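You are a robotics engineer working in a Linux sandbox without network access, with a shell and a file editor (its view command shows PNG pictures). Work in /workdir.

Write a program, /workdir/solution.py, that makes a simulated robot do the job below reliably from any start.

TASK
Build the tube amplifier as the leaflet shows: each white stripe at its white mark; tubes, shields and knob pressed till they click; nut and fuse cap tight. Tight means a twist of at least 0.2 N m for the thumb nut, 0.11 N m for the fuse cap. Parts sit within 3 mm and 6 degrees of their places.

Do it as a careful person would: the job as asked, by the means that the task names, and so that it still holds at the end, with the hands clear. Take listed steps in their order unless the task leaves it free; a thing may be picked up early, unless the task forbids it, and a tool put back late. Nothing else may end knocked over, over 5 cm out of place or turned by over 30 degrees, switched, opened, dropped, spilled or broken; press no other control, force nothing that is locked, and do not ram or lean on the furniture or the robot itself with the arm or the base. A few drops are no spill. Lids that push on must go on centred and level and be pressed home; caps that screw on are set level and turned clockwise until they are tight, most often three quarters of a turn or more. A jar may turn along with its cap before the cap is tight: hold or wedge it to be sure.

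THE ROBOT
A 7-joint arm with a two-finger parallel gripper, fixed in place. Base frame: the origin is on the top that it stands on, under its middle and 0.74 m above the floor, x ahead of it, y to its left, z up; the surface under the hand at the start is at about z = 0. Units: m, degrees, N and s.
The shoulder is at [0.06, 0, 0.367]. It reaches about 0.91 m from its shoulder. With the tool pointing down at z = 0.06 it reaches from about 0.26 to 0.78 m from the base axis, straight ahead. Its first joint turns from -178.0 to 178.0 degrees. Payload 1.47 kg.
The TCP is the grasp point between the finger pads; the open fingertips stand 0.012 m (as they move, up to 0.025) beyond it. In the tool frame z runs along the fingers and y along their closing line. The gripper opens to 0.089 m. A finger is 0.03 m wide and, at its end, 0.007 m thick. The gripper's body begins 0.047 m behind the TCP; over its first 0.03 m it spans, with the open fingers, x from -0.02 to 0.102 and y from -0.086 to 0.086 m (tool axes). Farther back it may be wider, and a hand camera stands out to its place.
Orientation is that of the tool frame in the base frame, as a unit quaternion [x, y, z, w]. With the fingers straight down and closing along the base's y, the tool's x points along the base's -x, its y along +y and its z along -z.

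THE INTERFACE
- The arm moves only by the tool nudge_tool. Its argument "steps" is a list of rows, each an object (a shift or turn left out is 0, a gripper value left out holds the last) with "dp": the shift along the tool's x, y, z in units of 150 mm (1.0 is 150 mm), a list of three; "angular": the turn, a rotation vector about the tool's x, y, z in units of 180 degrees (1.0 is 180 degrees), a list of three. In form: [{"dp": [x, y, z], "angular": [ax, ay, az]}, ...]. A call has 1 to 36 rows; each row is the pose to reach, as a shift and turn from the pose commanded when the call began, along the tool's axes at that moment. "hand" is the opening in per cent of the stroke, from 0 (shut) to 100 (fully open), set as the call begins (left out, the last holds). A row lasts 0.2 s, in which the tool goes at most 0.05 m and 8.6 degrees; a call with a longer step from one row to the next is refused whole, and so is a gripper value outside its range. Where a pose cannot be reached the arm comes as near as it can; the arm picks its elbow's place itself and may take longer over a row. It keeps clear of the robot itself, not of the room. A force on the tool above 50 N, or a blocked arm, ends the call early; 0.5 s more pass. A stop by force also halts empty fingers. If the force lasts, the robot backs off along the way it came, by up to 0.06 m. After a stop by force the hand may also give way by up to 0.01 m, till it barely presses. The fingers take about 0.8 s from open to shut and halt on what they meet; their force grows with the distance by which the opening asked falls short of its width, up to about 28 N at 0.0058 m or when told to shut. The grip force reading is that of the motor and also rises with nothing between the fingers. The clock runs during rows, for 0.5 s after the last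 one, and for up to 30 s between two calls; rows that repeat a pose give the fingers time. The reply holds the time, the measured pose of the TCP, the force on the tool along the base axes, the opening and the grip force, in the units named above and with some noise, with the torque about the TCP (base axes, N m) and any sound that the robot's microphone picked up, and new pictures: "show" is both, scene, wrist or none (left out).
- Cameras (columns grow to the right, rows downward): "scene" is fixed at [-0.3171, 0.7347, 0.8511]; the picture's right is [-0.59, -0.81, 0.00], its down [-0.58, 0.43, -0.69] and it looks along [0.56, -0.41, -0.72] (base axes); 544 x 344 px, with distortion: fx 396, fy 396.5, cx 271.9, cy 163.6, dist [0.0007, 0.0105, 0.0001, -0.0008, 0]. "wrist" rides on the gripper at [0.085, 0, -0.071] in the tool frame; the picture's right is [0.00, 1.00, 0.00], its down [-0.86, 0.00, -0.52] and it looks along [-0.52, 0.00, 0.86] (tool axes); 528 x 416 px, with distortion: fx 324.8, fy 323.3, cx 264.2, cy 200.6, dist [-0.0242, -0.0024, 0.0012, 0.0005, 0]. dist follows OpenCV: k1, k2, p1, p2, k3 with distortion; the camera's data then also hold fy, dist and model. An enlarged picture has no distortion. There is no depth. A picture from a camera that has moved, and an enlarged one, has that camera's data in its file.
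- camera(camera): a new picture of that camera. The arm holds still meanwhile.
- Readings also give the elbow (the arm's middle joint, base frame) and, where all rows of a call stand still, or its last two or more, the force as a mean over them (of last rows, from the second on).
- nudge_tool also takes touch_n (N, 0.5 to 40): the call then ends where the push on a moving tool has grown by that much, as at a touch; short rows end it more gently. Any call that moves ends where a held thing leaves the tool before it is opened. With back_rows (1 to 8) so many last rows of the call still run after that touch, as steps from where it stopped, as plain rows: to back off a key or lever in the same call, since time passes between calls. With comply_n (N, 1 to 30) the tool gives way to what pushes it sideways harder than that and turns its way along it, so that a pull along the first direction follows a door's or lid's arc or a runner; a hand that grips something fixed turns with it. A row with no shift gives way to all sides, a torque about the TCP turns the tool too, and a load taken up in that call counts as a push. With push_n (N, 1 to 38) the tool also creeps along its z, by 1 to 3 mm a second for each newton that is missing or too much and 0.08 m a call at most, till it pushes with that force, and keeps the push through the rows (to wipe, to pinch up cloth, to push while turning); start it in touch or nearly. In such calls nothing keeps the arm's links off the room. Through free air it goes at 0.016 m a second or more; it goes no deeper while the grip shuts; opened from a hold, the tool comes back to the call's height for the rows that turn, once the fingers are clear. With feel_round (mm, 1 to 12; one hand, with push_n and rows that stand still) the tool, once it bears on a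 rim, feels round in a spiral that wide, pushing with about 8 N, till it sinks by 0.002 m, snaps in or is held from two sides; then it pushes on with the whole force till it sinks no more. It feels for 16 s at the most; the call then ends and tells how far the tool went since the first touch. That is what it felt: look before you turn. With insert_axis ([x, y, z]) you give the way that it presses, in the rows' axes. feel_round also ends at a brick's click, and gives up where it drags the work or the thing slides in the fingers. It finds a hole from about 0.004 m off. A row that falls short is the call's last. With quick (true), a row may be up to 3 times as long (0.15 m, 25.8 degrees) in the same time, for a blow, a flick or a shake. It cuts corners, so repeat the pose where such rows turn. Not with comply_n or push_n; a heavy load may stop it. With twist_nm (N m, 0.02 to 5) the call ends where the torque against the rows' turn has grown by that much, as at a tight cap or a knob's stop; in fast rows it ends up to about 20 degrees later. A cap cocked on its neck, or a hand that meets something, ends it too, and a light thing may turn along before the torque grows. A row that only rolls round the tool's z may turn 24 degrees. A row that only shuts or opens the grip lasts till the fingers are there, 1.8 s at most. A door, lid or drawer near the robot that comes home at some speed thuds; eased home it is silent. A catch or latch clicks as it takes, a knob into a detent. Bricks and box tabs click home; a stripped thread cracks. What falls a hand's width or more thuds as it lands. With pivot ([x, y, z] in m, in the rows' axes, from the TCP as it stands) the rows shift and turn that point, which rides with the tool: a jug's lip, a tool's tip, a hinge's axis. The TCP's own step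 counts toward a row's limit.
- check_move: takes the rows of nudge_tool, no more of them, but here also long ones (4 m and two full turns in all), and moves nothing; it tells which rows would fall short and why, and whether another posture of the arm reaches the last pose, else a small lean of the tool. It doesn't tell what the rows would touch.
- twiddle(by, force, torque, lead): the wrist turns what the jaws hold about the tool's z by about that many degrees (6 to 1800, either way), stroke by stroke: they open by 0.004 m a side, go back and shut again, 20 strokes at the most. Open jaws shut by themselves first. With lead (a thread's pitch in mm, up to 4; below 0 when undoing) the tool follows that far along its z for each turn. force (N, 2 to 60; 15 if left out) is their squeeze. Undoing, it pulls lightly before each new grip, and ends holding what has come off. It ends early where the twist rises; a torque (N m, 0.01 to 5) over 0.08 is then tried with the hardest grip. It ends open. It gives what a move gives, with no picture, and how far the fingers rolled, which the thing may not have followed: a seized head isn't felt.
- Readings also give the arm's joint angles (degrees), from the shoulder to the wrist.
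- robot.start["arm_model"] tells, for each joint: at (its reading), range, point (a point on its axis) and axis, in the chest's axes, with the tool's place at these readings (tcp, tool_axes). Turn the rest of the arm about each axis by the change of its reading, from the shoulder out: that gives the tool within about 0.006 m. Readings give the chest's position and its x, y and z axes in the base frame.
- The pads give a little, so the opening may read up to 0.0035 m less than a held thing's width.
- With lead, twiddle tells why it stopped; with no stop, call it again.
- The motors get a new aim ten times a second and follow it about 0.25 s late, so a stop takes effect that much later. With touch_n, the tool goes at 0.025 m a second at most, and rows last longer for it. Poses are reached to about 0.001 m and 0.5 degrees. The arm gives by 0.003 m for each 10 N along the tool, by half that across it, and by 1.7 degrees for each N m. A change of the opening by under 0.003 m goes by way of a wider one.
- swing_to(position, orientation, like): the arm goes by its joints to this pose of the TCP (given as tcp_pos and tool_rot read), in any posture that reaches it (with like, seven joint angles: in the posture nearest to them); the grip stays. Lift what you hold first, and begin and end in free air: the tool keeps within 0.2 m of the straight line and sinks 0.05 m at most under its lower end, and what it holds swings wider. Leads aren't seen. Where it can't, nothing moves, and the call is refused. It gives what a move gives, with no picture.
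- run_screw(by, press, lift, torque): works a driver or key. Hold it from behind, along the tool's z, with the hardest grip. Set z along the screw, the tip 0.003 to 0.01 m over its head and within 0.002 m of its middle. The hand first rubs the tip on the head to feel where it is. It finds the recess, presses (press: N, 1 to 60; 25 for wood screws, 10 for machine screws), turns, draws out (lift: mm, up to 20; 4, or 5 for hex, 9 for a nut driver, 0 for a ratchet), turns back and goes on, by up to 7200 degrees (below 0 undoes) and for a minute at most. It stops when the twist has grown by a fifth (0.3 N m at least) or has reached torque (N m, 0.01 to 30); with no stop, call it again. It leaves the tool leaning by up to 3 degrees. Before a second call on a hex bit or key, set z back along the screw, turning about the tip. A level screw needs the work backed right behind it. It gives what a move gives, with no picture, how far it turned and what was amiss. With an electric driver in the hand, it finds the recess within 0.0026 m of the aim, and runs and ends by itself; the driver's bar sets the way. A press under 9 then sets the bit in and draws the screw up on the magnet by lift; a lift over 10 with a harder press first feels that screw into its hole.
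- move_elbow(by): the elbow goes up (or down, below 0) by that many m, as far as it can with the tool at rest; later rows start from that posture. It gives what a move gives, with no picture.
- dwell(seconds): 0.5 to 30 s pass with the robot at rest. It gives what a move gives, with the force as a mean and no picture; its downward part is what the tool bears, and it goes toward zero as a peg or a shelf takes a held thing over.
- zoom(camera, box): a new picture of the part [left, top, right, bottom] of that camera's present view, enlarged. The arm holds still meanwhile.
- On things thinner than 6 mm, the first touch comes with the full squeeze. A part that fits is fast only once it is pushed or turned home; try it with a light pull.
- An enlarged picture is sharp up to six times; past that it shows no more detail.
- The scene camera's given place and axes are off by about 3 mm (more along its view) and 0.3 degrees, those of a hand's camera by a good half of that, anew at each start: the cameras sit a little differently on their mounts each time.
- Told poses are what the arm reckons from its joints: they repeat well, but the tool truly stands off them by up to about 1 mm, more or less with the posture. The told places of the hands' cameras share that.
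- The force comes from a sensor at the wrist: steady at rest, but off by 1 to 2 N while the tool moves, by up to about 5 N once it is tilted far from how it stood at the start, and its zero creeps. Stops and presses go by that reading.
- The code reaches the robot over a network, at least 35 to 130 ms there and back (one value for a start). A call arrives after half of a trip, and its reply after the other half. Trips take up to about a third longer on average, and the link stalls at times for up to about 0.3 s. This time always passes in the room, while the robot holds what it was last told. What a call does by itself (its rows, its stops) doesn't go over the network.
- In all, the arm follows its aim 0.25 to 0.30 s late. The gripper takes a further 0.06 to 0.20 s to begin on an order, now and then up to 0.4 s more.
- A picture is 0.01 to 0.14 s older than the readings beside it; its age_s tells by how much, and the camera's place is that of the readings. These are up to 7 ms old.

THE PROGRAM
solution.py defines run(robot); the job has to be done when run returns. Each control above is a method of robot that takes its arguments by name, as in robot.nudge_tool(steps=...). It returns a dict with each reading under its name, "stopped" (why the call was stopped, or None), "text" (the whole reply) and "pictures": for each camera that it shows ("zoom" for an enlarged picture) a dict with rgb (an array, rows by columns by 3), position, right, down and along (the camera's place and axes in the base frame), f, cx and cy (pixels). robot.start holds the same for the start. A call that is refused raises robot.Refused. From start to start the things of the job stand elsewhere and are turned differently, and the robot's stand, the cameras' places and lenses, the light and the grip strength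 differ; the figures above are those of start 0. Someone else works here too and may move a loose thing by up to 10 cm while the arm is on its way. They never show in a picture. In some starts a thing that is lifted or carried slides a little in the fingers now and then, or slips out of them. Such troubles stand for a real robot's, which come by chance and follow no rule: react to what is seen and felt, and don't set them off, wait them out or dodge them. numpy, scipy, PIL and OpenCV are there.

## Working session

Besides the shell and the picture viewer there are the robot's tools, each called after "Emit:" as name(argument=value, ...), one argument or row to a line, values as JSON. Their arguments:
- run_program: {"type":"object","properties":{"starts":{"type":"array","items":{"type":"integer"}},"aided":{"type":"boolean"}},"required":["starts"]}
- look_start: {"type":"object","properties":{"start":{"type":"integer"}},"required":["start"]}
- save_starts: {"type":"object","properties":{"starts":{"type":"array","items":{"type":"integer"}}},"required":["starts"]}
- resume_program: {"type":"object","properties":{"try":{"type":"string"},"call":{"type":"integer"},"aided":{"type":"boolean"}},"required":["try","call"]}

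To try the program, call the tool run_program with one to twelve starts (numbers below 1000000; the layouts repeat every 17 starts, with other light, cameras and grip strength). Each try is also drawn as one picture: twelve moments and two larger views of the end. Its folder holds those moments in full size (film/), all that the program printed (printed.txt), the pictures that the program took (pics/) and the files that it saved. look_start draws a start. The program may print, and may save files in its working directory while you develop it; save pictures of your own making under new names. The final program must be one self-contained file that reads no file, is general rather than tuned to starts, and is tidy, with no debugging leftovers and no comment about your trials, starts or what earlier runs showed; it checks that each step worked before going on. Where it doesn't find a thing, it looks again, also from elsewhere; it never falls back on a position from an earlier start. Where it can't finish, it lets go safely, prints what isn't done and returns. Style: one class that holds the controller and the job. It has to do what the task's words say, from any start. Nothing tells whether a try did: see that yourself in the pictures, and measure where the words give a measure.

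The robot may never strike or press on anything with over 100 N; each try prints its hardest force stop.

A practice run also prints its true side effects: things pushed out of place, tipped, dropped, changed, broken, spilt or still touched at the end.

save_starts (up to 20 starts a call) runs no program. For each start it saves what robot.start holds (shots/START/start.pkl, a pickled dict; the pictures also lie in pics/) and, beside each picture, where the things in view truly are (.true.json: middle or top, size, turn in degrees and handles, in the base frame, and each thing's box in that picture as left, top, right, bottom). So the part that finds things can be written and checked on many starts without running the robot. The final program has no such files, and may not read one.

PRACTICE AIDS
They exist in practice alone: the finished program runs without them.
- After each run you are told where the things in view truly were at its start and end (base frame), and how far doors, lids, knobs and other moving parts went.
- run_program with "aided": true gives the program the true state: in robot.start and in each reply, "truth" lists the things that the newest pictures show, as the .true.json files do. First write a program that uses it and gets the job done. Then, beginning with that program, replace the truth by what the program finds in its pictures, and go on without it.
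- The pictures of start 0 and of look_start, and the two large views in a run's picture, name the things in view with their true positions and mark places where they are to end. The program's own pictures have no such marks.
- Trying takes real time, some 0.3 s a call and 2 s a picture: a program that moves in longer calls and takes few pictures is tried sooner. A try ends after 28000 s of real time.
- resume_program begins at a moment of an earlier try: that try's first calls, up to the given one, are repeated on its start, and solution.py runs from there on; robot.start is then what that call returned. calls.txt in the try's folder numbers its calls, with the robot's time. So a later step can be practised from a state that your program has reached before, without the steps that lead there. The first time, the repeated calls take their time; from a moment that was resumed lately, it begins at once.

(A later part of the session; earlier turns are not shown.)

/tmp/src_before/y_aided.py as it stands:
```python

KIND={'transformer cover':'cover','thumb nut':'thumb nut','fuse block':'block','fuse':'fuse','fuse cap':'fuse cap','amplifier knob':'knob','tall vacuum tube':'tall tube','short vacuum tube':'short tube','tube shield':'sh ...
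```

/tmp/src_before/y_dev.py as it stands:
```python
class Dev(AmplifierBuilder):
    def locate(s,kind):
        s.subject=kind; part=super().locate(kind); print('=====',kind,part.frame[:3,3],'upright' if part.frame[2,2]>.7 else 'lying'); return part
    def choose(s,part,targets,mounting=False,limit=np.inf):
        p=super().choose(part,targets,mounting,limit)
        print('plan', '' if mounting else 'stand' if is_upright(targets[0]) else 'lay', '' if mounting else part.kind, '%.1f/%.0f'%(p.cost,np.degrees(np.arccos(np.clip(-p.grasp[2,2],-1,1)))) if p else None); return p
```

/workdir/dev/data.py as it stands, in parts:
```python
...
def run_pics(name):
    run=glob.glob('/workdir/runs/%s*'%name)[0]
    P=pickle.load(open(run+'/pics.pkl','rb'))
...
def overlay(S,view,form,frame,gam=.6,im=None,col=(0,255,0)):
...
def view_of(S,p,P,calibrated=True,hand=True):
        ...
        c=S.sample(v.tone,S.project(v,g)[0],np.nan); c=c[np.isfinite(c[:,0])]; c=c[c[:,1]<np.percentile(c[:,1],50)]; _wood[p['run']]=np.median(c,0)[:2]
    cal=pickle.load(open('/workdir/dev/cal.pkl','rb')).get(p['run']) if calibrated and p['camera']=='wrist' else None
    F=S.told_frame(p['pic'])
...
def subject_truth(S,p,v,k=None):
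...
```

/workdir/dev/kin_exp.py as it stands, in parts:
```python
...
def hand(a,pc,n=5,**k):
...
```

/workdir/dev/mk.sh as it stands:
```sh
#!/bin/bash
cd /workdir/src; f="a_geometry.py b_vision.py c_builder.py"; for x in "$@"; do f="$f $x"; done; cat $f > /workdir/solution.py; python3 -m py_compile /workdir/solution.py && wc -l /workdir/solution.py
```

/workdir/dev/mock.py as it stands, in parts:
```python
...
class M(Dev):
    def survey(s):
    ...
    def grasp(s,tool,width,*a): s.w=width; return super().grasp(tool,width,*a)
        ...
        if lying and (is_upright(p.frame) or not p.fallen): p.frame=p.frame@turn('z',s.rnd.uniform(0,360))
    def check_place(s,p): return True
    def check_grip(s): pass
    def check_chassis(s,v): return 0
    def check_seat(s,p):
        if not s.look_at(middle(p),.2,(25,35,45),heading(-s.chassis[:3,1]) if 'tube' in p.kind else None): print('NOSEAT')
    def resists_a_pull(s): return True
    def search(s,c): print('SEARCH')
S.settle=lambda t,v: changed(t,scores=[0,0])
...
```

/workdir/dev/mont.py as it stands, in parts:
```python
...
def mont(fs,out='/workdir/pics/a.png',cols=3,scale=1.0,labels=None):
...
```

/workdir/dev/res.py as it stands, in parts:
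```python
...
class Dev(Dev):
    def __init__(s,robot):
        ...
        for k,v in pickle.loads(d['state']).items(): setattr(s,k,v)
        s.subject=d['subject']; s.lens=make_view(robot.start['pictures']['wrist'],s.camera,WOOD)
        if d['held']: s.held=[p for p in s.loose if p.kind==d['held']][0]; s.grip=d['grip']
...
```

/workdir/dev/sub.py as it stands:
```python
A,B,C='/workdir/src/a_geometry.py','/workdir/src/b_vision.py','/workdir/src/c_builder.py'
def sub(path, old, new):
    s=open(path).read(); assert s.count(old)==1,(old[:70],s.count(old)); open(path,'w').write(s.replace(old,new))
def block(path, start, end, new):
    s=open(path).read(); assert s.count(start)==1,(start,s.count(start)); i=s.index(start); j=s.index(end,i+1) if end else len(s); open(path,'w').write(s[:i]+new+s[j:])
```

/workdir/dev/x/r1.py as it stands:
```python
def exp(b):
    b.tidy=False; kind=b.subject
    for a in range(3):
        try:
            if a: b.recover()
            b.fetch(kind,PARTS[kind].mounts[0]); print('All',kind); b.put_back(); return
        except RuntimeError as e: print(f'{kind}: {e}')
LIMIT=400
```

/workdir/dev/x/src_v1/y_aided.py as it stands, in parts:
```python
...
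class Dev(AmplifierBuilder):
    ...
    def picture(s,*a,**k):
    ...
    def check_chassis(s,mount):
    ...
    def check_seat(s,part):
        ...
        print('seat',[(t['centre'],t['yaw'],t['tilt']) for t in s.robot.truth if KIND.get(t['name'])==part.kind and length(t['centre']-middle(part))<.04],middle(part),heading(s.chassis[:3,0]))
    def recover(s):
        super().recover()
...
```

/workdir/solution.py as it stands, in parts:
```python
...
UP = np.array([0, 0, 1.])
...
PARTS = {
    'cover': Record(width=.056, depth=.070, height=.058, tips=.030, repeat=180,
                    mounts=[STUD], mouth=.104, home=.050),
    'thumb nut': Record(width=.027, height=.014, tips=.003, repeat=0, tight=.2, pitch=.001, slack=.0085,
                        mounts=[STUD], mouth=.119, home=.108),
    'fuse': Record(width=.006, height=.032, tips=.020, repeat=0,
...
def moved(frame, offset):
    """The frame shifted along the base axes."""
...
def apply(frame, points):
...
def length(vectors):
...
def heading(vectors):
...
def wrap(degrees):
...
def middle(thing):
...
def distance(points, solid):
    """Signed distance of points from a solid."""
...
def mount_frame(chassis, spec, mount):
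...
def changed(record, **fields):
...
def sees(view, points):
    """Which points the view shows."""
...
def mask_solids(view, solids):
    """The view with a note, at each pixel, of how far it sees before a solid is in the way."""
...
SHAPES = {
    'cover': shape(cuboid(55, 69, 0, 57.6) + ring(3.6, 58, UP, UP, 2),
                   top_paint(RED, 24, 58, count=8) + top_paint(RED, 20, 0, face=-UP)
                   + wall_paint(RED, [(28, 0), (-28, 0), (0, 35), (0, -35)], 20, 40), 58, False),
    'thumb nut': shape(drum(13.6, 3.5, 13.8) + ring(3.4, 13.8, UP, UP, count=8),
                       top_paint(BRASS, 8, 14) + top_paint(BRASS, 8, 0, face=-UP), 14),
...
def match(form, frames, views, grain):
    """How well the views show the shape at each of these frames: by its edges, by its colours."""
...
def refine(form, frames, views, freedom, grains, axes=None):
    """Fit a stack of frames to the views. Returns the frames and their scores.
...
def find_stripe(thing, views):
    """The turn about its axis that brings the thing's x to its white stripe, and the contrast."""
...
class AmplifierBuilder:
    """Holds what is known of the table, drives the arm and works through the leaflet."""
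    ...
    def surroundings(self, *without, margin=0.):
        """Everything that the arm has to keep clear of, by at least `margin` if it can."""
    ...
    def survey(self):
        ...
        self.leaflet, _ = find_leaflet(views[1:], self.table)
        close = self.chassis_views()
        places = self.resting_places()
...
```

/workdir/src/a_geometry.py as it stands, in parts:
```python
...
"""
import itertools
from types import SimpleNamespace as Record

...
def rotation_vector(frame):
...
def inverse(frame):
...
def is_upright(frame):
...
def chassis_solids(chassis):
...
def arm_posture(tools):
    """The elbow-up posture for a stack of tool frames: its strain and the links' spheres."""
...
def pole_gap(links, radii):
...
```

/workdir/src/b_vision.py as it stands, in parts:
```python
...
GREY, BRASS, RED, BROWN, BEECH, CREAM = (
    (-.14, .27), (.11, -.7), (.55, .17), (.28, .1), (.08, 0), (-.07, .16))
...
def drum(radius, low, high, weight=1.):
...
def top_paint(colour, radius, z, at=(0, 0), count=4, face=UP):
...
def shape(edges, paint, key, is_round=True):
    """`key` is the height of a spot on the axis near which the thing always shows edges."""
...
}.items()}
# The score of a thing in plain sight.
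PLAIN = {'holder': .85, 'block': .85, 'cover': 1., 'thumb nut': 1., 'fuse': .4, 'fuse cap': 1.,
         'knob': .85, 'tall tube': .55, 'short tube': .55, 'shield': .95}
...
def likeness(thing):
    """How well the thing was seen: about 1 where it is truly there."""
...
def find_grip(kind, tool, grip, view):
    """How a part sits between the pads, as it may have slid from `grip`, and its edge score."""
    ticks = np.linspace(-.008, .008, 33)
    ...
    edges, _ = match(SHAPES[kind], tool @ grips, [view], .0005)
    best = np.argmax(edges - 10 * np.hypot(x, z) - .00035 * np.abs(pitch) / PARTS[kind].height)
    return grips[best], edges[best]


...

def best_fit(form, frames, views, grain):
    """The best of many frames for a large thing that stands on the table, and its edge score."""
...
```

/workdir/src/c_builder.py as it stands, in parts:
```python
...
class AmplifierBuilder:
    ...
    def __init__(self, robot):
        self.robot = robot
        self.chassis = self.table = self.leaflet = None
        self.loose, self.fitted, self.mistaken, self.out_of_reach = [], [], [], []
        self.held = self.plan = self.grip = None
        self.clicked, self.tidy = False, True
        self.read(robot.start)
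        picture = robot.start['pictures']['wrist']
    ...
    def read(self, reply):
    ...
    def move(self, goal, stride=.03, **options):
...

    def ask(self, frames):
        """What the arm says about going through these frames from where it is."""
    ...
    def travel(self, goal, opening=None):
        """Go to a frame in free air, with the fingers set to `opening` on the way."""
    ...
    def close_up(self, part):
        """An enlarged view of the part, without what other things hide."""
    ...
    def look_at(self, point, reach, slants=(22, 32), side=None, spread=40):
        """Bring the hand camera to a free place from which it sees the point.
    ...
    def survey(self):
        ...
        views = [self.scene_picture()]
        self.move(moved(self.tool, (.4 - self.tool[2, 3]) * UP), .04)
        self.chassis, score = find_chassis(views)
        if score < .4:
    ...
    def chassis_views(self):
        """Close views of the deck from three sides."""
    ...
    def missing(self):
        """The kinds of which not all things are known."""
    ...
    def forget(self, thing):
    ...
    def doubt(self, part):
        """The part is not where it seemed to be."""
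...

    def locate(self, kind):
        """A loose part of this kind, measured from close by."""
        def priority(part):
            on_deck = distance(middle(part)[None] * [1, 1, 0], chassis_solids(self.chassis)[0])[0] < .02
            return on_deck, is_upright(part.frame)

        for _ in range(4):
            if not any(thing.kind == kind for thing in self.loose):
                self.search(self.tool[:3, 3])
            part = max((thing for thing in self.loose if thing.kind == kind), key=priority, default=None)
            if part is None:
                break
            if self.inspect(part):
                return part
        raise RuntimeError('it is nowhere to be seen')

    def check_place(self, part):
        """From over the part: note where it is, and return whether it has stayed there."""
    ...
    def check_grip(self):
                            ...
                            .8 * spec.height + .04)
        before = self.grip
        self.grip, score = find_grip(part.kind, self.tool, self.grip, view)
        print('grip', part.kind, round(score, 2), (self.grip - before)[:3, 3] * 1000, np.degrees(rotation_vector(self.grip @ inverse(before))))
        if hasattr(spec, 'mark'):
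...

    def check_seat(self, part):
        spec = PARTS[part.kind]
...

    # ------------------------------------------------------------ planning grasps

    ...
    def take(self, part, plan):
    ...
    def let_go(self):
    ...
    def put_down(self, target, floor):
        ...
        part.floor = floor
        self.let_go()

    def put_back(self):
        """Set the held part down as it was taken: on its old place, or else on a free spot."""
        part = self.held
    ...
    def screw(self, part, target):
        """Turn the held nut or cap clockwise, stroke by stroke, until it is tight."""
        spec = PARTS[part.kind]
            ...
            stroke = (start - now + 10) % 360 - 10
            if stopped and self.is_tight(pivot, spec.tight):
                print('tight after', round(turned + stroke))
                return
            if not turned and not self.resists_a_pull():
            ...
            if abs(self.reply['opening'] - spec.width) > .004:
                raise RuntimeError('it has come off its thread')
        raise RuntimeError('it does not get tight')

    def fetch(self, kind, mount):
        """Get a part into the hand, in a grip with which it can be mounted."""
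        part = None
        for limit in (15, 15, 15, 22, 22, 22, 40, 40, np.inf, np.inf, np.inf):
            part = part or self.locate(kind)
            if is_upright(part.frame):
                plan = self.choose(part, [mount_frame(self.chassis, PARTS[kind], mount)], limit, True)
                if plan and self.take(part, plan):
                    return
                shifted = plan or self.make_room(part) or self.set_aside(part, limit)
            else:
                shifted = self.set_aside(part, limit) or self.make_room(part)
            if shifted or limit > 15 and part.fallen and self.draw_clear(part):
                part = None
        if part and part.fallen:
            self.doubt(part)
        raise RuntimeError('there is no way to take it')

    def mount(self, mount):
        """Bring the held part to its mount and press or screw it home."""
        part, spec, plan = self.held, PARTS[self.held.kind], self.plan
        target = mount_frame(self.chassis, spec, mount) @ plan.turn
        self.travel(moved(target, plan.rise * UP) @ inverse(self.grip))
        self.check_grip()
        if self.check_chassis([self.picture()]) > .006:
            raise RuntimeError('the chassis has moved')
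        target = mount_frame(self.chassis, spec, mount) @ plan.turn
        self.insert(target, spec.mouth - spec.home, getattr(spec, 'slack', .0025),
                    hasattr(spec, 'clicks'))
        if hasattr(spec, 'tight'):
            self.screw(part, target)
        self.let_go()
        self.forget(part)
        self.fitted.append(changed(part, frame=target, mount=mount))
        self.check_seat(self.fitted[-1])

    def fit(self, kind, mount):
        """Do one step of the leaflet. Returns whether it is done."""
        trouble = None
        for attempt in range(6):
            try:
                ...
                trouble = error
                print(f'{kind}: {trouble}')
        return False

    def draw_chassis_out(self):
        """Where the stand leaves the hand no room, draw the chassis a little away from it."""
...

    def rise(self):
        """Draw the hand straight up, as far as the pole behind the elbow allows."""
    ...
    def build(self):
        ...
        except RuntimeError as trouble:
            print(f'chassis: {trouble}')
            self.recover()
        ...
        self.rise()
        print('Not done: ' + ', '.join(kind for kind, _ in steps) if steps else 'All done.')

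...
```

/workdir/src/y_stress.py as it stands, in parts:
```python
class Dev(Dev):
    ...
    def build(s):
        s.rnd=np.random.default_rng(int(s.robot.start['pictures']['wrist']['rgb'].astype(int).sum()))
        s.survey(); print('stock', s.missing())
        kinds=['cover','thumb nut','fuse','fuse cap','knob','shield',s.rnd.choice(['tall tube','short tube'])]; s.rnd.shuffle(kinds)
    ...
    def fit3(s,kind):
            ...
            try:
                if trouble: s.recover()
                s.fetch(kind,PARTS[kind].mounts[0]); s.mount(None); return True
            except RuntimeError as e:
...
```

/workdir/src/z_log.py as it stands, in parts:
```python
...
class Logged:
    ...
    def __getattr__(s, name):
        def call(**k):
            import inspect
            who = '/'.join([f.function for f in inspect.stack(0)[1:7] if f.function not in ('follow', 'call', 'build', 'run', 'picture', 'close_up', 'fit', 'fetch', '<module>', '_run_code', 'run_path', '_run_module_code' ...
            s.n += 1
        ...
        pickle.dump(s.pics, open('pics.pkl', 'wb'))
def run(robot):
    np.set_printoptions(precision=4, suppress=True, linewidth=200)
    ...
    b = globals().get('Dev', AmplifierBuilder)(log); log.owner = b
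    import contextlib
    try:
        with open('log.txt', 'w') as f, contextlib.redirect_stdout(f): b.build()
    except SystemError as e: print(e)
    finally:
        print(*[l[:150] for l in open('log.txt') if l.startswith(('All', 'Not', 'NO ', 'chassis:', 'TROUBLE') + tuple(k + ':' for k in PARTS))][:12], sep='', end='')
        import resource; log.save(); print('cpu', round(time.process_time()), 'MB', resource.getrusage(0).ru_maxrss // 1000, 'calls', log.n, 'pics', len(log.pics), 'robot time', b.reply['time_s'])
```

```bash
cd /workdir && dev/mk.sh y_aided.py >/dev/null && cat > dev/w40.py <<'E'
import sys; sys.path[:0]=['/workdir','/workdir/dev']
import solution as S
from solution import *
from data import *
from mont import mont
np.set_printoptions(precision=2,suppress=True)
ims=[]
for run in sys.argv[1:]:
    P=run_pics(run)
    for p in P:
        if 'seat' not in p['who'] or 'dist' in p['pic']: continue
        st=pickle.loads(p['state']); b=AmplifierBuilder.__new__(AmplifierBuilder); vars(b).update(st)
        part=b.fitted[-1]; spec=PARTS[part.kind]; v0=view_of(S,p,P); t=subject_truth(S,p,v0,part.kind)
        tgt=part.frame
        top=apply(tgt,[spec.height*UP])[0]
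        v=mask_solids(v0,[s for s in b.surroundings(part) if distance(top[None],s)[0]>.004])
        (f,),sc=refine(SHAPES[part.kind],tgt[None],[v],[.0015,.0015,.002,0,0,0],(.002,.001,.0005))
        out=''
        if hasattr(spec,'mark'):
            y,c=find_stripe(changed(part,frame=f),[v]); out='stripe %.1f %.2f truth yaw diff %s'%(y,c,t and wrap(t['turn']-heading(b.chassis[:3,0])) if t and 'turn' in t else t)
        print(run,part.kind,sc[:,0],'d',(f-tgt)[:3,3]*1000,'truth',t and (t['centre']-middle(part))*1000,out)
        if part.kind in('fuse',): ims.append(overlay(S,v,SHAPES[part.kind],f))
mont(ims,cols=3,scale=.7)
E
python3 dev/w40.py 022_start90 022_start93 022_start97 022_start99 2>&1 | cut -c1-220
```

```text
022_start90 cover [0.61 0.64] d [ 0.01 -0.47  0.19] truth [-0.55  0.22 -0.  ] 
022_start90 thumb nut [0.67 0.71] d [-0.02 -0.9   1.37] truth [-0.8  -0.02  0.  ] 
022_start93 cover [0.57 0.67] d [-0.51 -1.1   0.77] truth [-0.73 -0.05  0.  ] 
022_start93 thumb nut [0.66 0.71] d [ 0.57 -0.54  0.7 ] truth [-0.06 -0.62  0.  ] 
022_start93 fuse [0.23 0.63] d [-3.09  1.49 -5.48] truth [ 0.63  0.47 -2.  ] 
022_start93 fuse cap [0.45 0.75] d [ 0.92 -0.19  0.15] truth [ 0.63 -0.53  0.  ] 
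022_start93 knob [0.53 0.58] d [ 1.12 -0.25  0.8 ] truth [0.94 0.53 0.  ] stripe 1.0 1.39 truth yaw diff {'name': 'amplifier knob', 'centre': [0.182, -0.085, 0.062], 'size': [0.031, 0.031, 0.018], 'yaw': -130.0, 'tilt': 
022_start93 tall tube [0.39 0.51] d [-0.49  0.47  1.38] truth [-0.17  0.25 -0.  ] stripe -1.7 0.69 truth yaw diff {'name': 'tall vacuum tube', 'centre': [0.326, -0.049, 0.102], 'size': [0.036, 0.036, 0.101], 'yaw': -131.
022_start93 tall tube [0.35 0.68] d [-1.21  0.58  1.24] truth [-0.48  0.26 -0.  ] stripe -1.1 1.28 truth yaw diff {'name': 'tall vacuum tube', 'centre': [0.372, 0.006, 0.102], 'size': [0.036, 0.036, 0.101], 'yaw': -131.0
022_start93 short tube [0.29 0.81] d [-0.84 -0.02  0.7 ] truth [-0.31 -0.03 -0.  ] stripe -0.8 1.15 truth yaw diff {'name': 'short vacuum tube', 'centre': [0.266, 0.001, 0.088], 'size': [0.031, 0.031, 0.073], 'yaw': -131
022_start93 short tube [0.31 0.69] d [-3.84  3.69  1.7 ] truth [ 0.28 -1.1  -0.  ] stripe -8.5 0.04 truth yaw diff {'name': 'short vacuum tube', 'centre': [0.312, 0.056, 0.088], 'size': [0.031, 0.031, 0.073], 'yaw': -130
022_start93 shield [0.54 0.77] d [ 1.28 -0.63  0.18] truth [ 0.47 -0.22 -0.  ] 
022_start93 shield [0.56 0.77] d [ 0.26 -0.51  0.42] truth [-0.57 -1.01 -0.  ] 
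022_start97 cover [0.59 0.66] d [ 0.31 -0.5  -0.14] truth [-0.2  -1.19 -0.  ] 
022_start97 thumb nut [0.65 0.71] d [-0.13 -1.11  0.83] truth [-0.65  0.11  0.  ] 
022_start97 fuse [0.25 0.66] d [-0.97  0.39 -3.96] truth [-0.13  0.22 -2.  ] 
022_start97 fuse cap [0.39 0.71] d [0.69 0.35 0.26] truth [ 0.37 -0.45 -0.  ] 
022_start97 knob [0.56 0.49] d [ 1.33 -0.92  1.75] truth [ 0.15  0.32 -0.  ] stripe 0.4 1.07 truth yaw diff {'name': 'amplifier knob', 'centre': [0.246, -0.1, 0.062], 'size': [0.031, 0.031, 0.018], 'yaw': -125.0, 'tilt':
022_start97 tall tube [0.34 0.73] d [-1.    1.48  1.89] truth [ 0.26 -0.29 -0.  ] stripe 0.6 1.33 truth yaw diff {'name': 'tall vacuum tube', 'centre': [0.387, -0.053, 0.102], 'size': [0.036, 0.036, 0.101], 'yaw': -125.0
022_start97 tall tube [0.35 0.71] d [-1.15  0.77  1.53] truth [ 0.31 -0.03 -0.  ] stripe 2.6 1.38 truth yaw diff {'name': 'tall vacuum tube', 'centre': [0.429, 0.006, 0.102], 'size': [0.036, 0.036, 0.101], 'yaw': -123.0,
022_start97 short tube [0.3  0.83] d [-0.84  0.55  1.33] truth [-0.37 -0.56 -0.  ] stripe 1.4 0.92 truth yaw diff {'name': 'short vacuum tube', 'centre': [0.323, -0.008, 0.088], 'size': [0.031, 0.031, 0.073], 'yaw': -124
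022_start97 short tube [0.27 0.83] d [-0.18 -0.18  0.72] truth [ 1.1  -1.26 -0.  ] stripe 1.2 1.07 truth yaw diff {'name': 'short vacuum tube', 'centre': [0.365, 0.051, 0.088], 'size': [0.031, 0.031, 0.073], 'yaw': -125.
022_start97 shield [0.5  0.77] d [ 1.69 -0.83  0.36] truth [ 1.05 -1.12 -0.  ] 
022_start97 shield [0.56 0.77] d [ 0.41 -0.16  0.46] truth [ 0.08 -1.   -0.  ] 
022_start99 cover [0.63 0.65] d [-0.13 -0.34  0.06] truth [-0.71 -1.35 -0.  ] 
022_start99 thumb nut [0.65 0.71] d [-0.72 -1.01  1.03] truth [-0.87  0.32  0.  ] 
```

View /workdir/pics/a.png

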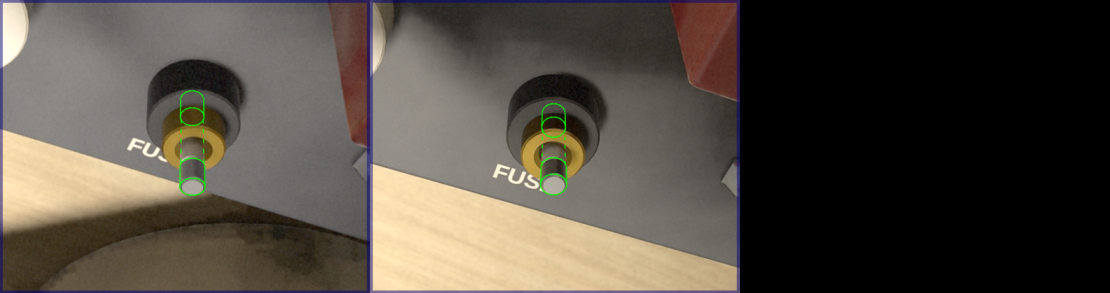

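```bash
cd /workdir && cat > dev/w41.py <<'E'
import sys; sys.path[:0]=['/workdir','/workdir/dev']
import solution as S
from solution import *
from data import *
import collections
np.set_printoptions(precision=2,suppress=True,linewidth=200)
def seat_fit(part, view):
    offsets=np.array(list(itertools.product(*(np.linspace(-s,s,7) for s in (.0015,.0015,.003)))))
    frames=moved(part.frame,offsets)
    edges,col=match(SHAPES[part.kind],frames,[view],.0006); i=(edges-15*length(offsets)).argmax()
    return frames[i],edges[i],col[i]
R=collections.defaultdict(list)
for run in sys.argv[1:]:
    P=run_pics(run)
    for p in P:
        if 'seat' not in p['who'] and 'chassis_views' not in p['who']: continue
        st=pickle.loads(p['state']); b=AmplifierBuilder.__new__(AmplifierBuilder); vars(b).update(st); v0=view_of(S,p,P)
        if 'chassis_views' in p['who']:
            b.chassis=pickle.loads([x for x in P if 'inspect' in x['who']][0]['state'])['chassis']
        cands=[('neg',Record(kind=k,frame=mount_frame(b.chassis,sp,m))) for k,sp in PARTS.items() for m in sp.mounts if not any(f.kind==k and f.mount==m for f in b.fitted)]
        if 'dist' not in p['pic'] and 'seat' in p['who']: cands+=[('pos',b.fitted[-1]),('high',changed(b.fitted[-1],frame=moved(b.fitted[-1].frame,-.009*UP)))]
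        for tag,part in cands:
            spec=PARTS[part.kind]; top=apply(part.frame,[spec.height*UP])[0]
            if not sees(v0,[top,middle(part)]).all(): continue
            v=mask_solids(v0,[s for s in b.surroundings(b.fitted[-1] if tag!='neg' else None) if distance(middle(part)[None],s)[0]>0])
            f,e,c=seat_fit(part,v); R[part.kind,tag].append(e)
            if tag=='pos' and hasattr(spec,'mark'): R[part.kind,'stripe']+=list(find_stripe(changed(part,frame=f),[v]))
for k in sorted(R): print(k,np.array(R[k]) if k[1]=='stripe' else np.sort(R[k])[::-1][:10])
E
python3 dev/w41.py 022_start90 022_start93 022_start97 022_start99 2>&1 | cut -c1-220
```

```text
('cover', 'high') [0.19 0.17 0.17 0.13]
('cover', 'neg') [0.29 0.28 0.21 0.21 0.18 0.11]
('cover', 'pos') [0.6  0.57 0.56 0.55]
('fuse', 'high') [0.18 0.13]
('fuse', 'neg') [0.16 0.15 0.15 0.14 0.14 0.14 0.13 0.12 0.11 0.09]
('fuse', 'pos') [0.22 0.14]
('fuse cap', 'high') [0.23 0.17]
('fuse cap', 'neg') [0.25 0.24 0.24 0.23 0.22 0.21 0.21 0.2  0.19 0.16]
('fuse cap', 'pos') [0.46 0.39]
('knob', 'high') [0.28 0.2 ]
('knob', 'neg') [0.25 0.24 0.2  0.18 0.16 0.14 0.13 0.13 0.13 0.12]
('knob', 'pos') [0.59 0.54]
('knob', 'stripe') [1.73 1.39 0.15 1.07]
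('shield', 'high') [0.27 0.27 0.25 0.25]
('shield', 'neg') [0.18 0.16 0.15 0.15 0.14 0.13 0.13 0.12 0.12 0.12]
('shield', 'pos') [0.58 0.57 0.57 0.54]
('short tube', 'high') [0.22 0.21 0.2  0.19]
('short tube', 'neg') [0.35 0.33 0.33 0.32 0.29 0.28 0.27 0.26 0.25 0.24]
('short tube', 'pos') [0.34 0.31 0.31 0.29]
('short tube', 'stripe') [-1.19  1.15 -1.29  1.2   0.93  0.93  0.49  1.07]
('tall tube', 'high') [0.23 0.17 0.15 0.13]
('tall tube', 'neg') [0.26 0.25 0.24 0.24 0.24 0.24 0.24 0.23 0.23 0.23]
('tall tube', 'pos') [0.38 0.36 0.34 0.33]
('tall tube', 'stripe') [-1.64  0.72 -0.62  1.27  0.81  1.33  2.18  1.34]
('thumb nut', 'high') [0.3  0.28 0.28 0.28]
('thumb nut', 'neg') [0.1  0.09 0.09 0.09 0.08 0.08 0.07 0.06 0.06 0.06]
('thumb nut', 'pos') [0.66 0.65 0.64 0.63]
```

```bash
cd /workdir && cp -r src /workdir/dev/src_bak_0010 && python3 - <<'E'
import sys,re; sys.path[:0]=['/workdir/dev']
from sub import *
# ---- vision: seat check
sub(B,'''# The score of a thing in plain sight.
''','''FUSE_END = shape(drum(3.1, 24.9, 31.6), top_paint(GREY, 0, 32, count=1), 32)
# The least edge score of a part that sits in its place, and the score of a thing in plain sight.
SEATED = {'cover': .36, 'thumb nut': .4, 'fuse': .26, 'fuse cap': .28, 'knob': .34,
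          'tall tube': .22, 'short tube': .2, 'shield': .36}
''')
sub(B,'''def best_fit(form, frames, views, grain):''','''def sits_well(part, view):
    """Whether the view shows the part within 3 mm of its frame, and no stripe off its mark."""
    offsets = np.array(list(itertools.product(np.linspace(-1, 1, 7), repeat=3))) * [.0015, .0015, .003]
    frames = moved(part.frame, offsets)
    edges, _ = match(FUSE_END if part.kind == 'fuse' else SHAPES[part.kind], frames, [view], .0006)
    if hasattr(PARTS[part.kind], 'mark'):
        best = frames[np.argmax(edges - 15 * length(offsets))]
        yaw, contrast = find_stripe(changed(part, frame=best), [view])
        if contrast > .5 and abs(yaw) > 6:
            return False
    return edges.max() > SEATED[part.kind]


def best_fit(form, frames, views, grain):''')
block(C,"    def check_seat(self, part):","    # ------------------------------------------------------------ planning grasps",'''    def is_seated(self, part):
        """Whether the mounted part is seen in its place, from one side or another."""
        front = heading(-self.chassis[:3, 1])
        for side in (front if 'tube' in part.kind else None, front + 70, front - 70, front + 180):
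            if self.look_at(middle(part), .2, (25, 35, 45), side):
                self.check_chassis([self.picture()])
                if sits_well(part, self.close_up(part)):
                    return True
        return False

''')
# ---- strip debug prints
s=open(C).read()
keep=("print(f'{kind}: {trouble}')","print(f'chassis: {trouble}')","print('Not done")
s=''.join(l for l in s.splitlines(True) if not (l.strip().startswith('print(') and not l.strip().startswith(keep)))
open(C,'w').write(s)
sub(C,'''        before = self.grip
        self.grip, score = find_grip(part.kind, self.tool, self.grip, view)
''','''        self.grip = find_grip(part.kind, self.tool, self.grip, view)
''')
sub(B,'''as it may have slid from `grip`, and its edge score."""''','''as it may have slid from `grip`."""''')
sub(B,'''    best = np.argmax(edges - 10 * np.hypot(x, z) - .00035 * np.abs(pitch) / PARTS[kind].height)
    return grips[best], edges[best]
''','''    return grips[np.argmax(edges - 10 * np.hypot(x, z) - .00035 * np.abs(pitch) / PARTS[kind].height)]
''')
E
cat > /tmp/p.py <<'E'
import re
s=open('/workdir/dev/w41.py').read()
s=s.replace("match(SHAPES[part.kind],","match(FUSE_END if part.kind=='fuse' else SHAPES[part.kind],")
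open('/workdir/dev/w41.py','w').write(s)
E
python3 /tmp/p.py; dev/mk.sh y_aided.py; python3 dev/w41.py 022_start93 022_start97 2>&1 | grep "'fuse'" | cut -c1-220
```

```text
1947 /workdir/solution.py
('fuse', 'high') [0.43 0.39]
('fuse', 'neg') [0.29 0.29 0.13 0.1  0.1  0.09 0.07 0.07 0.07 0.06]
('fuse', 'pos') [0.38 0.34]
```

```bash
cd /workdir && python3 - <<'E'
import sys,re; sys.path[:0]=['/workdir/dev']
from sub import *
sub(B,"'fuse': .26,","'fuse': .22,")
sub(C,'''        self.robot = robot
''','''        self.robot, self.troubles = robot, (RuntimeError, robot.Refused)
''')
sub(C,"        self.move(moved(self.tool, (.4 - self.tool[2, 3]) * UP), .04)\n","        self.rise(.4)\n")
block(C,"    def rise(self):","    def recover(","")
sub(C,'''    def ask(self, frames):''','''    def rise(self, height=.22):
        """Draw the hand straight up toward this height, as far as the pole by the elbow allows."""
        lifts = np.linspace(.02, max(height - self.tool[2, 3], .02), 12)
        path = moved(self.tool, lifts[:, None] * UP)
        free = np.cumprod(pole_gap(*arm_posture(path)[1]) > .02).sum()
        self.move(path[max(free - 1, 0)], .02)

    def ask(self, frames):''')
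block(C,"    def locate(self, kind):","    def check_place(",'''    def locate(self, kind):
        """A loose part of this kind, measured from close by. None where no search finds one."""
        def priority(part):
            deck = chassis_solids(self.chassis)[0]
            return distance(middle(part)[None] * [1, 1, 0], deck)[0] < .02, is_upright(part.frame)

        searches = 2
        for _ in range(8):
            parts = [thing for thing in self.loose if thing.kind == kind]
            if parts and self.inspect(part := max(parts, key=priority)):
                return part
            if not parts and searches:
                searches -= 1
                self.search(self.tool[:3, 3])
        return None

''')
sub(C,'''        """Turn the held nut or cap clockwise, stroke by stroke, until it is tight."""''','''        """Turn the held nut or cap clockwise, stroke by stroke. Returns whether it got tight."""''')
sub(C,'''self.is_tight(pivot, spec.tight):
                return
''','''self.is_tight(pivot, spec.tight):
                return True
''')
sub(C,'''                raise RuntimeError('it has come off its thread')
        raise RuntimeError('it does not get tight')
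''','''                self.let_go()
                raise RuntimeError('it has come off its thread')
        return False
''')
block(C,"    def fetch(self, kind, mount):","    def draw_chassis_out(",'''    def fetch(self, kind, mount):
        """Get a part into the hand, in a grip with which it can be mounted.

        Returns False where there is no such part to be found.
        """
        part = None
        for limit in (15, 15, 15, 22, 22, 22, 40, 40, np.inf, np.inf, np.inf):
            part = part or self.locate(kind)
            if not part:
                return False
            if is_upright(part.frame):
                plan = self.choose(part, [mount_frame(self.chassis, PARTS[kind], mount)], limit, True)
                if plan and self.take(part, plan):
                    return True
                shifted = plan or self.make_room(part) or self.set_aside(part, limit)
            else:
                shifted = self.set_aside(part, limit) or self.make_room(part)
            if shifted or limit > 15 and part.fallen and self.draw_clear(part):
                part = None
        if part and part.fallen:
            self.doubt(part)
        raise RuntimeError('there is no way to take it')

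    def mount(self, mount):
        """Bring the held part to its mount and press or screw it home. Returns whether it holds."""
        part, spec, plan = self.held, PARTS[self.held.kind], self.plan
        target = mount_frame(self.chassis, spec, mount) @ plan.turn
        self.travel(moved(target, plan.rise * UP) @ inverse(self.grip))
        self.check_grip()
        if self.check_chassis([self.picture()]) > .006:
            raise RuntimeError('the chassis has moved')
        target = mount_frame(self.chassis, spec, mount) @ plan.turn
        self.insert(target, spec.mouth - spec.home, getattr(spec, 'slack', .0025),
                    hasattr(spec, 'clicks'))
        screwed = hasattr(spec, 'tight')
        firm = not screwed or self.screw(part, target)
        self.let_go()
        self.forget(part)
        self.fitted.append(changed(part, frame=target, floor=spec.home, fallen=False, mount=mount))
        seated = self.is_seated(self.fitted[-1])
        if not seated and not screwed:
            self.loose.append(self.fitted.pop())
            raise RuntimeError('it is not seen to sit in its place')
        return firm and seated

    # ------------------------------------------------------------ the job

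''')
block(C,"    def recover(","def run(robot):",'''    def recover(self, keep):
        """After trouble: rise, put back what is held unless it is to be kept, and look round."""
        centre = self.tool[:3, 3]
        self.rise()
        if self.held and not (keep and self.plan.mounting):
            self.put_back()
        if self.surveyed and not self.held:
            self.check_chassis(self.chassis_views()[1::2])
            self.search(centre)

    def persist(self, name, step, *arguments):
        """Run a step, and run it again after each trouble. Returns whether it is done."""
        for attempt in range(6):
            try:
                if attempt:
                    self.recover(keep=attempt % 2 == 1)
                return step(*arguments)
            except self.troubles as trouble:
                print(f'{name}: {trouble}')
        return False

    def prepare(self):
        """Learn where everything is and make room for the hand."""
        if not self.surveyed:
            self.survey()
            self.surveyed = True
        if self.missing():
            self.search(self.chassis[:3, 3])
        self.draw_chassis_out()

    def fit(self, kind, mount):
        """Do one step of the leaflet. Returns whether it is done."""
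        return bool(self.held or self.fetch(kind, mount)) and self.mount(mount)

    def withdraw(self):
        """Put down what is still held, and draw the hand clear."""
        with contextlib.suppress(*self.troubles):
            if self.held:
                self.rise()
                self.put_back()
        with contextlib.suppress(*self.troubles):
            if self.held:
                self.move(moved(self.tool, -self.tool[2, 3] * UP), .004, touch_n=3)
                self.let_go()
        self.rise()

    def build(self):
        steps = [(kind, mount) for kind, spec in PARTS.items() for mount in spec.mounts]
        self.persist('survey', self.prepare)
        while self.surveyed and steps and self.persist(steps[0][0], self.fit, *steps[0]):
            steps.pop(0)
        self.withdraw()
        print('Not done: ' + ', '.join(kind for kind, _ in steps) if steps else 'All done.')


''')
sub(C,"        self.clicked, self.tidy = False, True\n","        self.surveyed, self.clicked, self.tidy = False, False, True\n")
sub(A,"import itertools\n","import contextlib\nimport itertools\n")
open('/workdir/src/y_dev.py','w').write('''import sys
def _spy(name, text, callers=None):
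    inner = globals()[name]
    def outer(*a, **k):
        r = inner(*a, **k); who = sys._getframe(1).f_code.co_name
        if callers is None or who in callers: print(who, text(r, *a, **k))
        return r
    globals()[name] = outer
def _fit(r, p, v): return f'{p.kind} {r.scores} like {likeness(r):.2f} moved {((r.frame - p.frame)[:3, 3] * 1000).round(1)} axis {r.frame[:3, 2].round(2)}'
_spy('settle', _fit, ('measure', 'check_place')); _spy('find_pose', _fit)
_spy('find_stripe', lambda r, p, v: f'stripe {r[0]:.1f} {r[1]:.2f}')
_spy('find_grip', lambda r, k, t, g, v: f'{k} {((r - g)[:3, 3] * 1000).round(1)} {np.degrees(rotation_vector(r @ inverse(g))).round(1)}')
_spy('follow_chassis', lambda r, c, f, v: f'{r[1]:.2f} {((inverse(c) @ r[0])[:2, 3] * 1000).round(1)} {heading((inverse(c) @ r[0])[:3, 0]):.2f}')
_spy('match', lambda r, *a: f'edges {r[0].max():.2f}', ('sits_well',))
_spy('sits_well', lambda r, p, v: f'{p.kind} {r}')
class Dev(AmplifierBuilder):
    def locate(s,kind):
        s.subject=kind; part=super().locate(kind)
        if part: print('=====',kind,part.frame[:3,3],'upright' if part.frame[2,2]>.7 else 'lying' if part.frame[2,2]>-.7 else 'overturned')
        return part
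    def choose(s,part,targets,limit=np.inf,mounting=False,**k):
        p=super().choose(part,targets,limit,mounting,**k)
        print('plan', '' if mounting else 'stand' if is_upright(targets[0]) else 'lay', '' if mounting else part.kind, '%.1f/%.0f'%(p.cost,np.degrees(np.arccos(np.clip(-p.grasp[2,2],-1,1)))) if p else None); return p
    def take_stock(s,views,places,least):
        old=list(s.loose); super().take_stock(views,places,least)
        print('stock',len(views),least,*[f'{t.kind} {likeness(t):.2f} {(middle(t)*1000).round()}' for t in s.loose if not any(t is o for o in old)],'missing',s.missing())
    def height_over(s,target):
        h=super().height_over(target)
        if sys._getframe(1).f_code.co_name=='insert': print('height',s.held.kind,round(h*1000,1),s.clicked,((s.tool@s.grip-target)[:2,3]@s.chassis[:2,:2]*1000).round(1))
        return h
    def is_tight(s,pivot,torque):
        r=super().is_tight(pivot,torque); print('tight',r,s.reply['moment']); return r
''')
sub('/workdir/src/z_log.py',"'chassis:', 'TROUBLE'","'survey:', 'TROUBLE'")
sub('/workdir/src/z_log.py',"'fit', 'fetch',","'fit', 'fetch', 'persist', 'prepare',")
sub('/workdir/src/z_log.py',"        import resource;","        print(*[l[:40] + l[l.find('[\\'the'):][:60] + '\\n' for l in open('log.txt') if 'leant' in l][:3], end='')\n        import resource;")
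sub('/workdir/dev/mock.py',"    def check_seat(s,p):\n","    def is_seated(s,p):\n")
sub('/workdir/dev/mock.py',"print('NOSEAT')\n","print('NOSEAT')\n        return True\n")
sub('/workdir/dev/res.py',"s.subject=d['subject']; ","s.subject=d['subject']; s.surveyed=True; ")
sub('/workdir/dev/x/r1.py',"b.recover()","b.recover(False)")
sub('/workdir/src/y_stress.py',"s.recover()","s.recover(False)")
sub('/workdir/src/y_stress.py',"s.survey(); print('stock', s.missing())","s.survey(); s.surveyed=True")
sub('/workdir/src/y_stress.py',"                s.fetch(kind,PARTS[kind].mounts[0]); s.mount(None); return True","                if not s.fetch(kind,PARTS[kind].mounts[0]): return False\n                s.mount(None); return True")
E
dev/mk.sh y_aided.py y_dev.py; bash dev/mall.sh | cut -c1-60,300-
```

```text
2006 /workdir/solution.py
0 15s cpu, 429 robot | cover 1.8/16 | nut 8.8/16 | fuse 2.3/
1 17s cpu, 424 robot | cover 0.6/8 | nut 6.2/8 | fuse 2.6/25
2 18s cpu, 485 robot | cover 0.3/8 | nut 5.1/0 | fuse 1.9/16
3 16s cpu, 448 robot | cover 0.3/8 | nut 5.5/0 | fuse 2.5/25
4 16s cpu, 419 robot | cover 1.1/16 | nut 5.7/8 | fuse 2.5/1
5 21s cpu, 472 robot | cover 0.0/0 | nut 7.9/16 | fuse 3.3/2
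6 16s cpu, 448 robot | cover 0.3/8 | nut 5.1/8 | fuse 2.5/25
7 16s cpu, 441 robot | cover 0.3/8 | nut 4.9/8 | fuse 2.2/16
8 17s cpu, 475 robot | cover 1.1/16 | nut 6.9/16 | fuse 2.8/
9 23s cpu, 536 robot stand nut 0.0/0 | cover 0.3/8 | nut 5.0
10 17s cpu, 449 robot | cover 0.2/0 | nut 4.7/0 | fuse 1.6/1
11 17s cpu, 442 robot | cover 1.2/8 | nut 6.3/8 | fuse 1.8/1
12 18s cpu, 454 robot | cover 0.3/8 | nut 5.5/8 | fuse 1.0/1
13 19s cpu, 539 robot stand cap 0.0/0 | cover 0.3/8 | nut 4.
14 18s cpu, 427 robot | cover 0.0/0 | nut 5.9/8 | fuse None 
15 20s cpu, 468 robot | cover 0.0/0 | nut 4.5/0 | fuse 0.3/8
16 28s cpu, 493 robot | cover 0.6/8 | nut 4.7/0 | fuse 2.8/2ld 0.3/0 All done. 
```

```bash
cd /workdir && grep -c "All done" /tmp/m1 /tmp/m2; dev/mk.sh y_aided.py y_dev.py z_log.py
```

```text
/tmp/m1:9
/tmp/m2:8
2049 /workdir/solution.py
```

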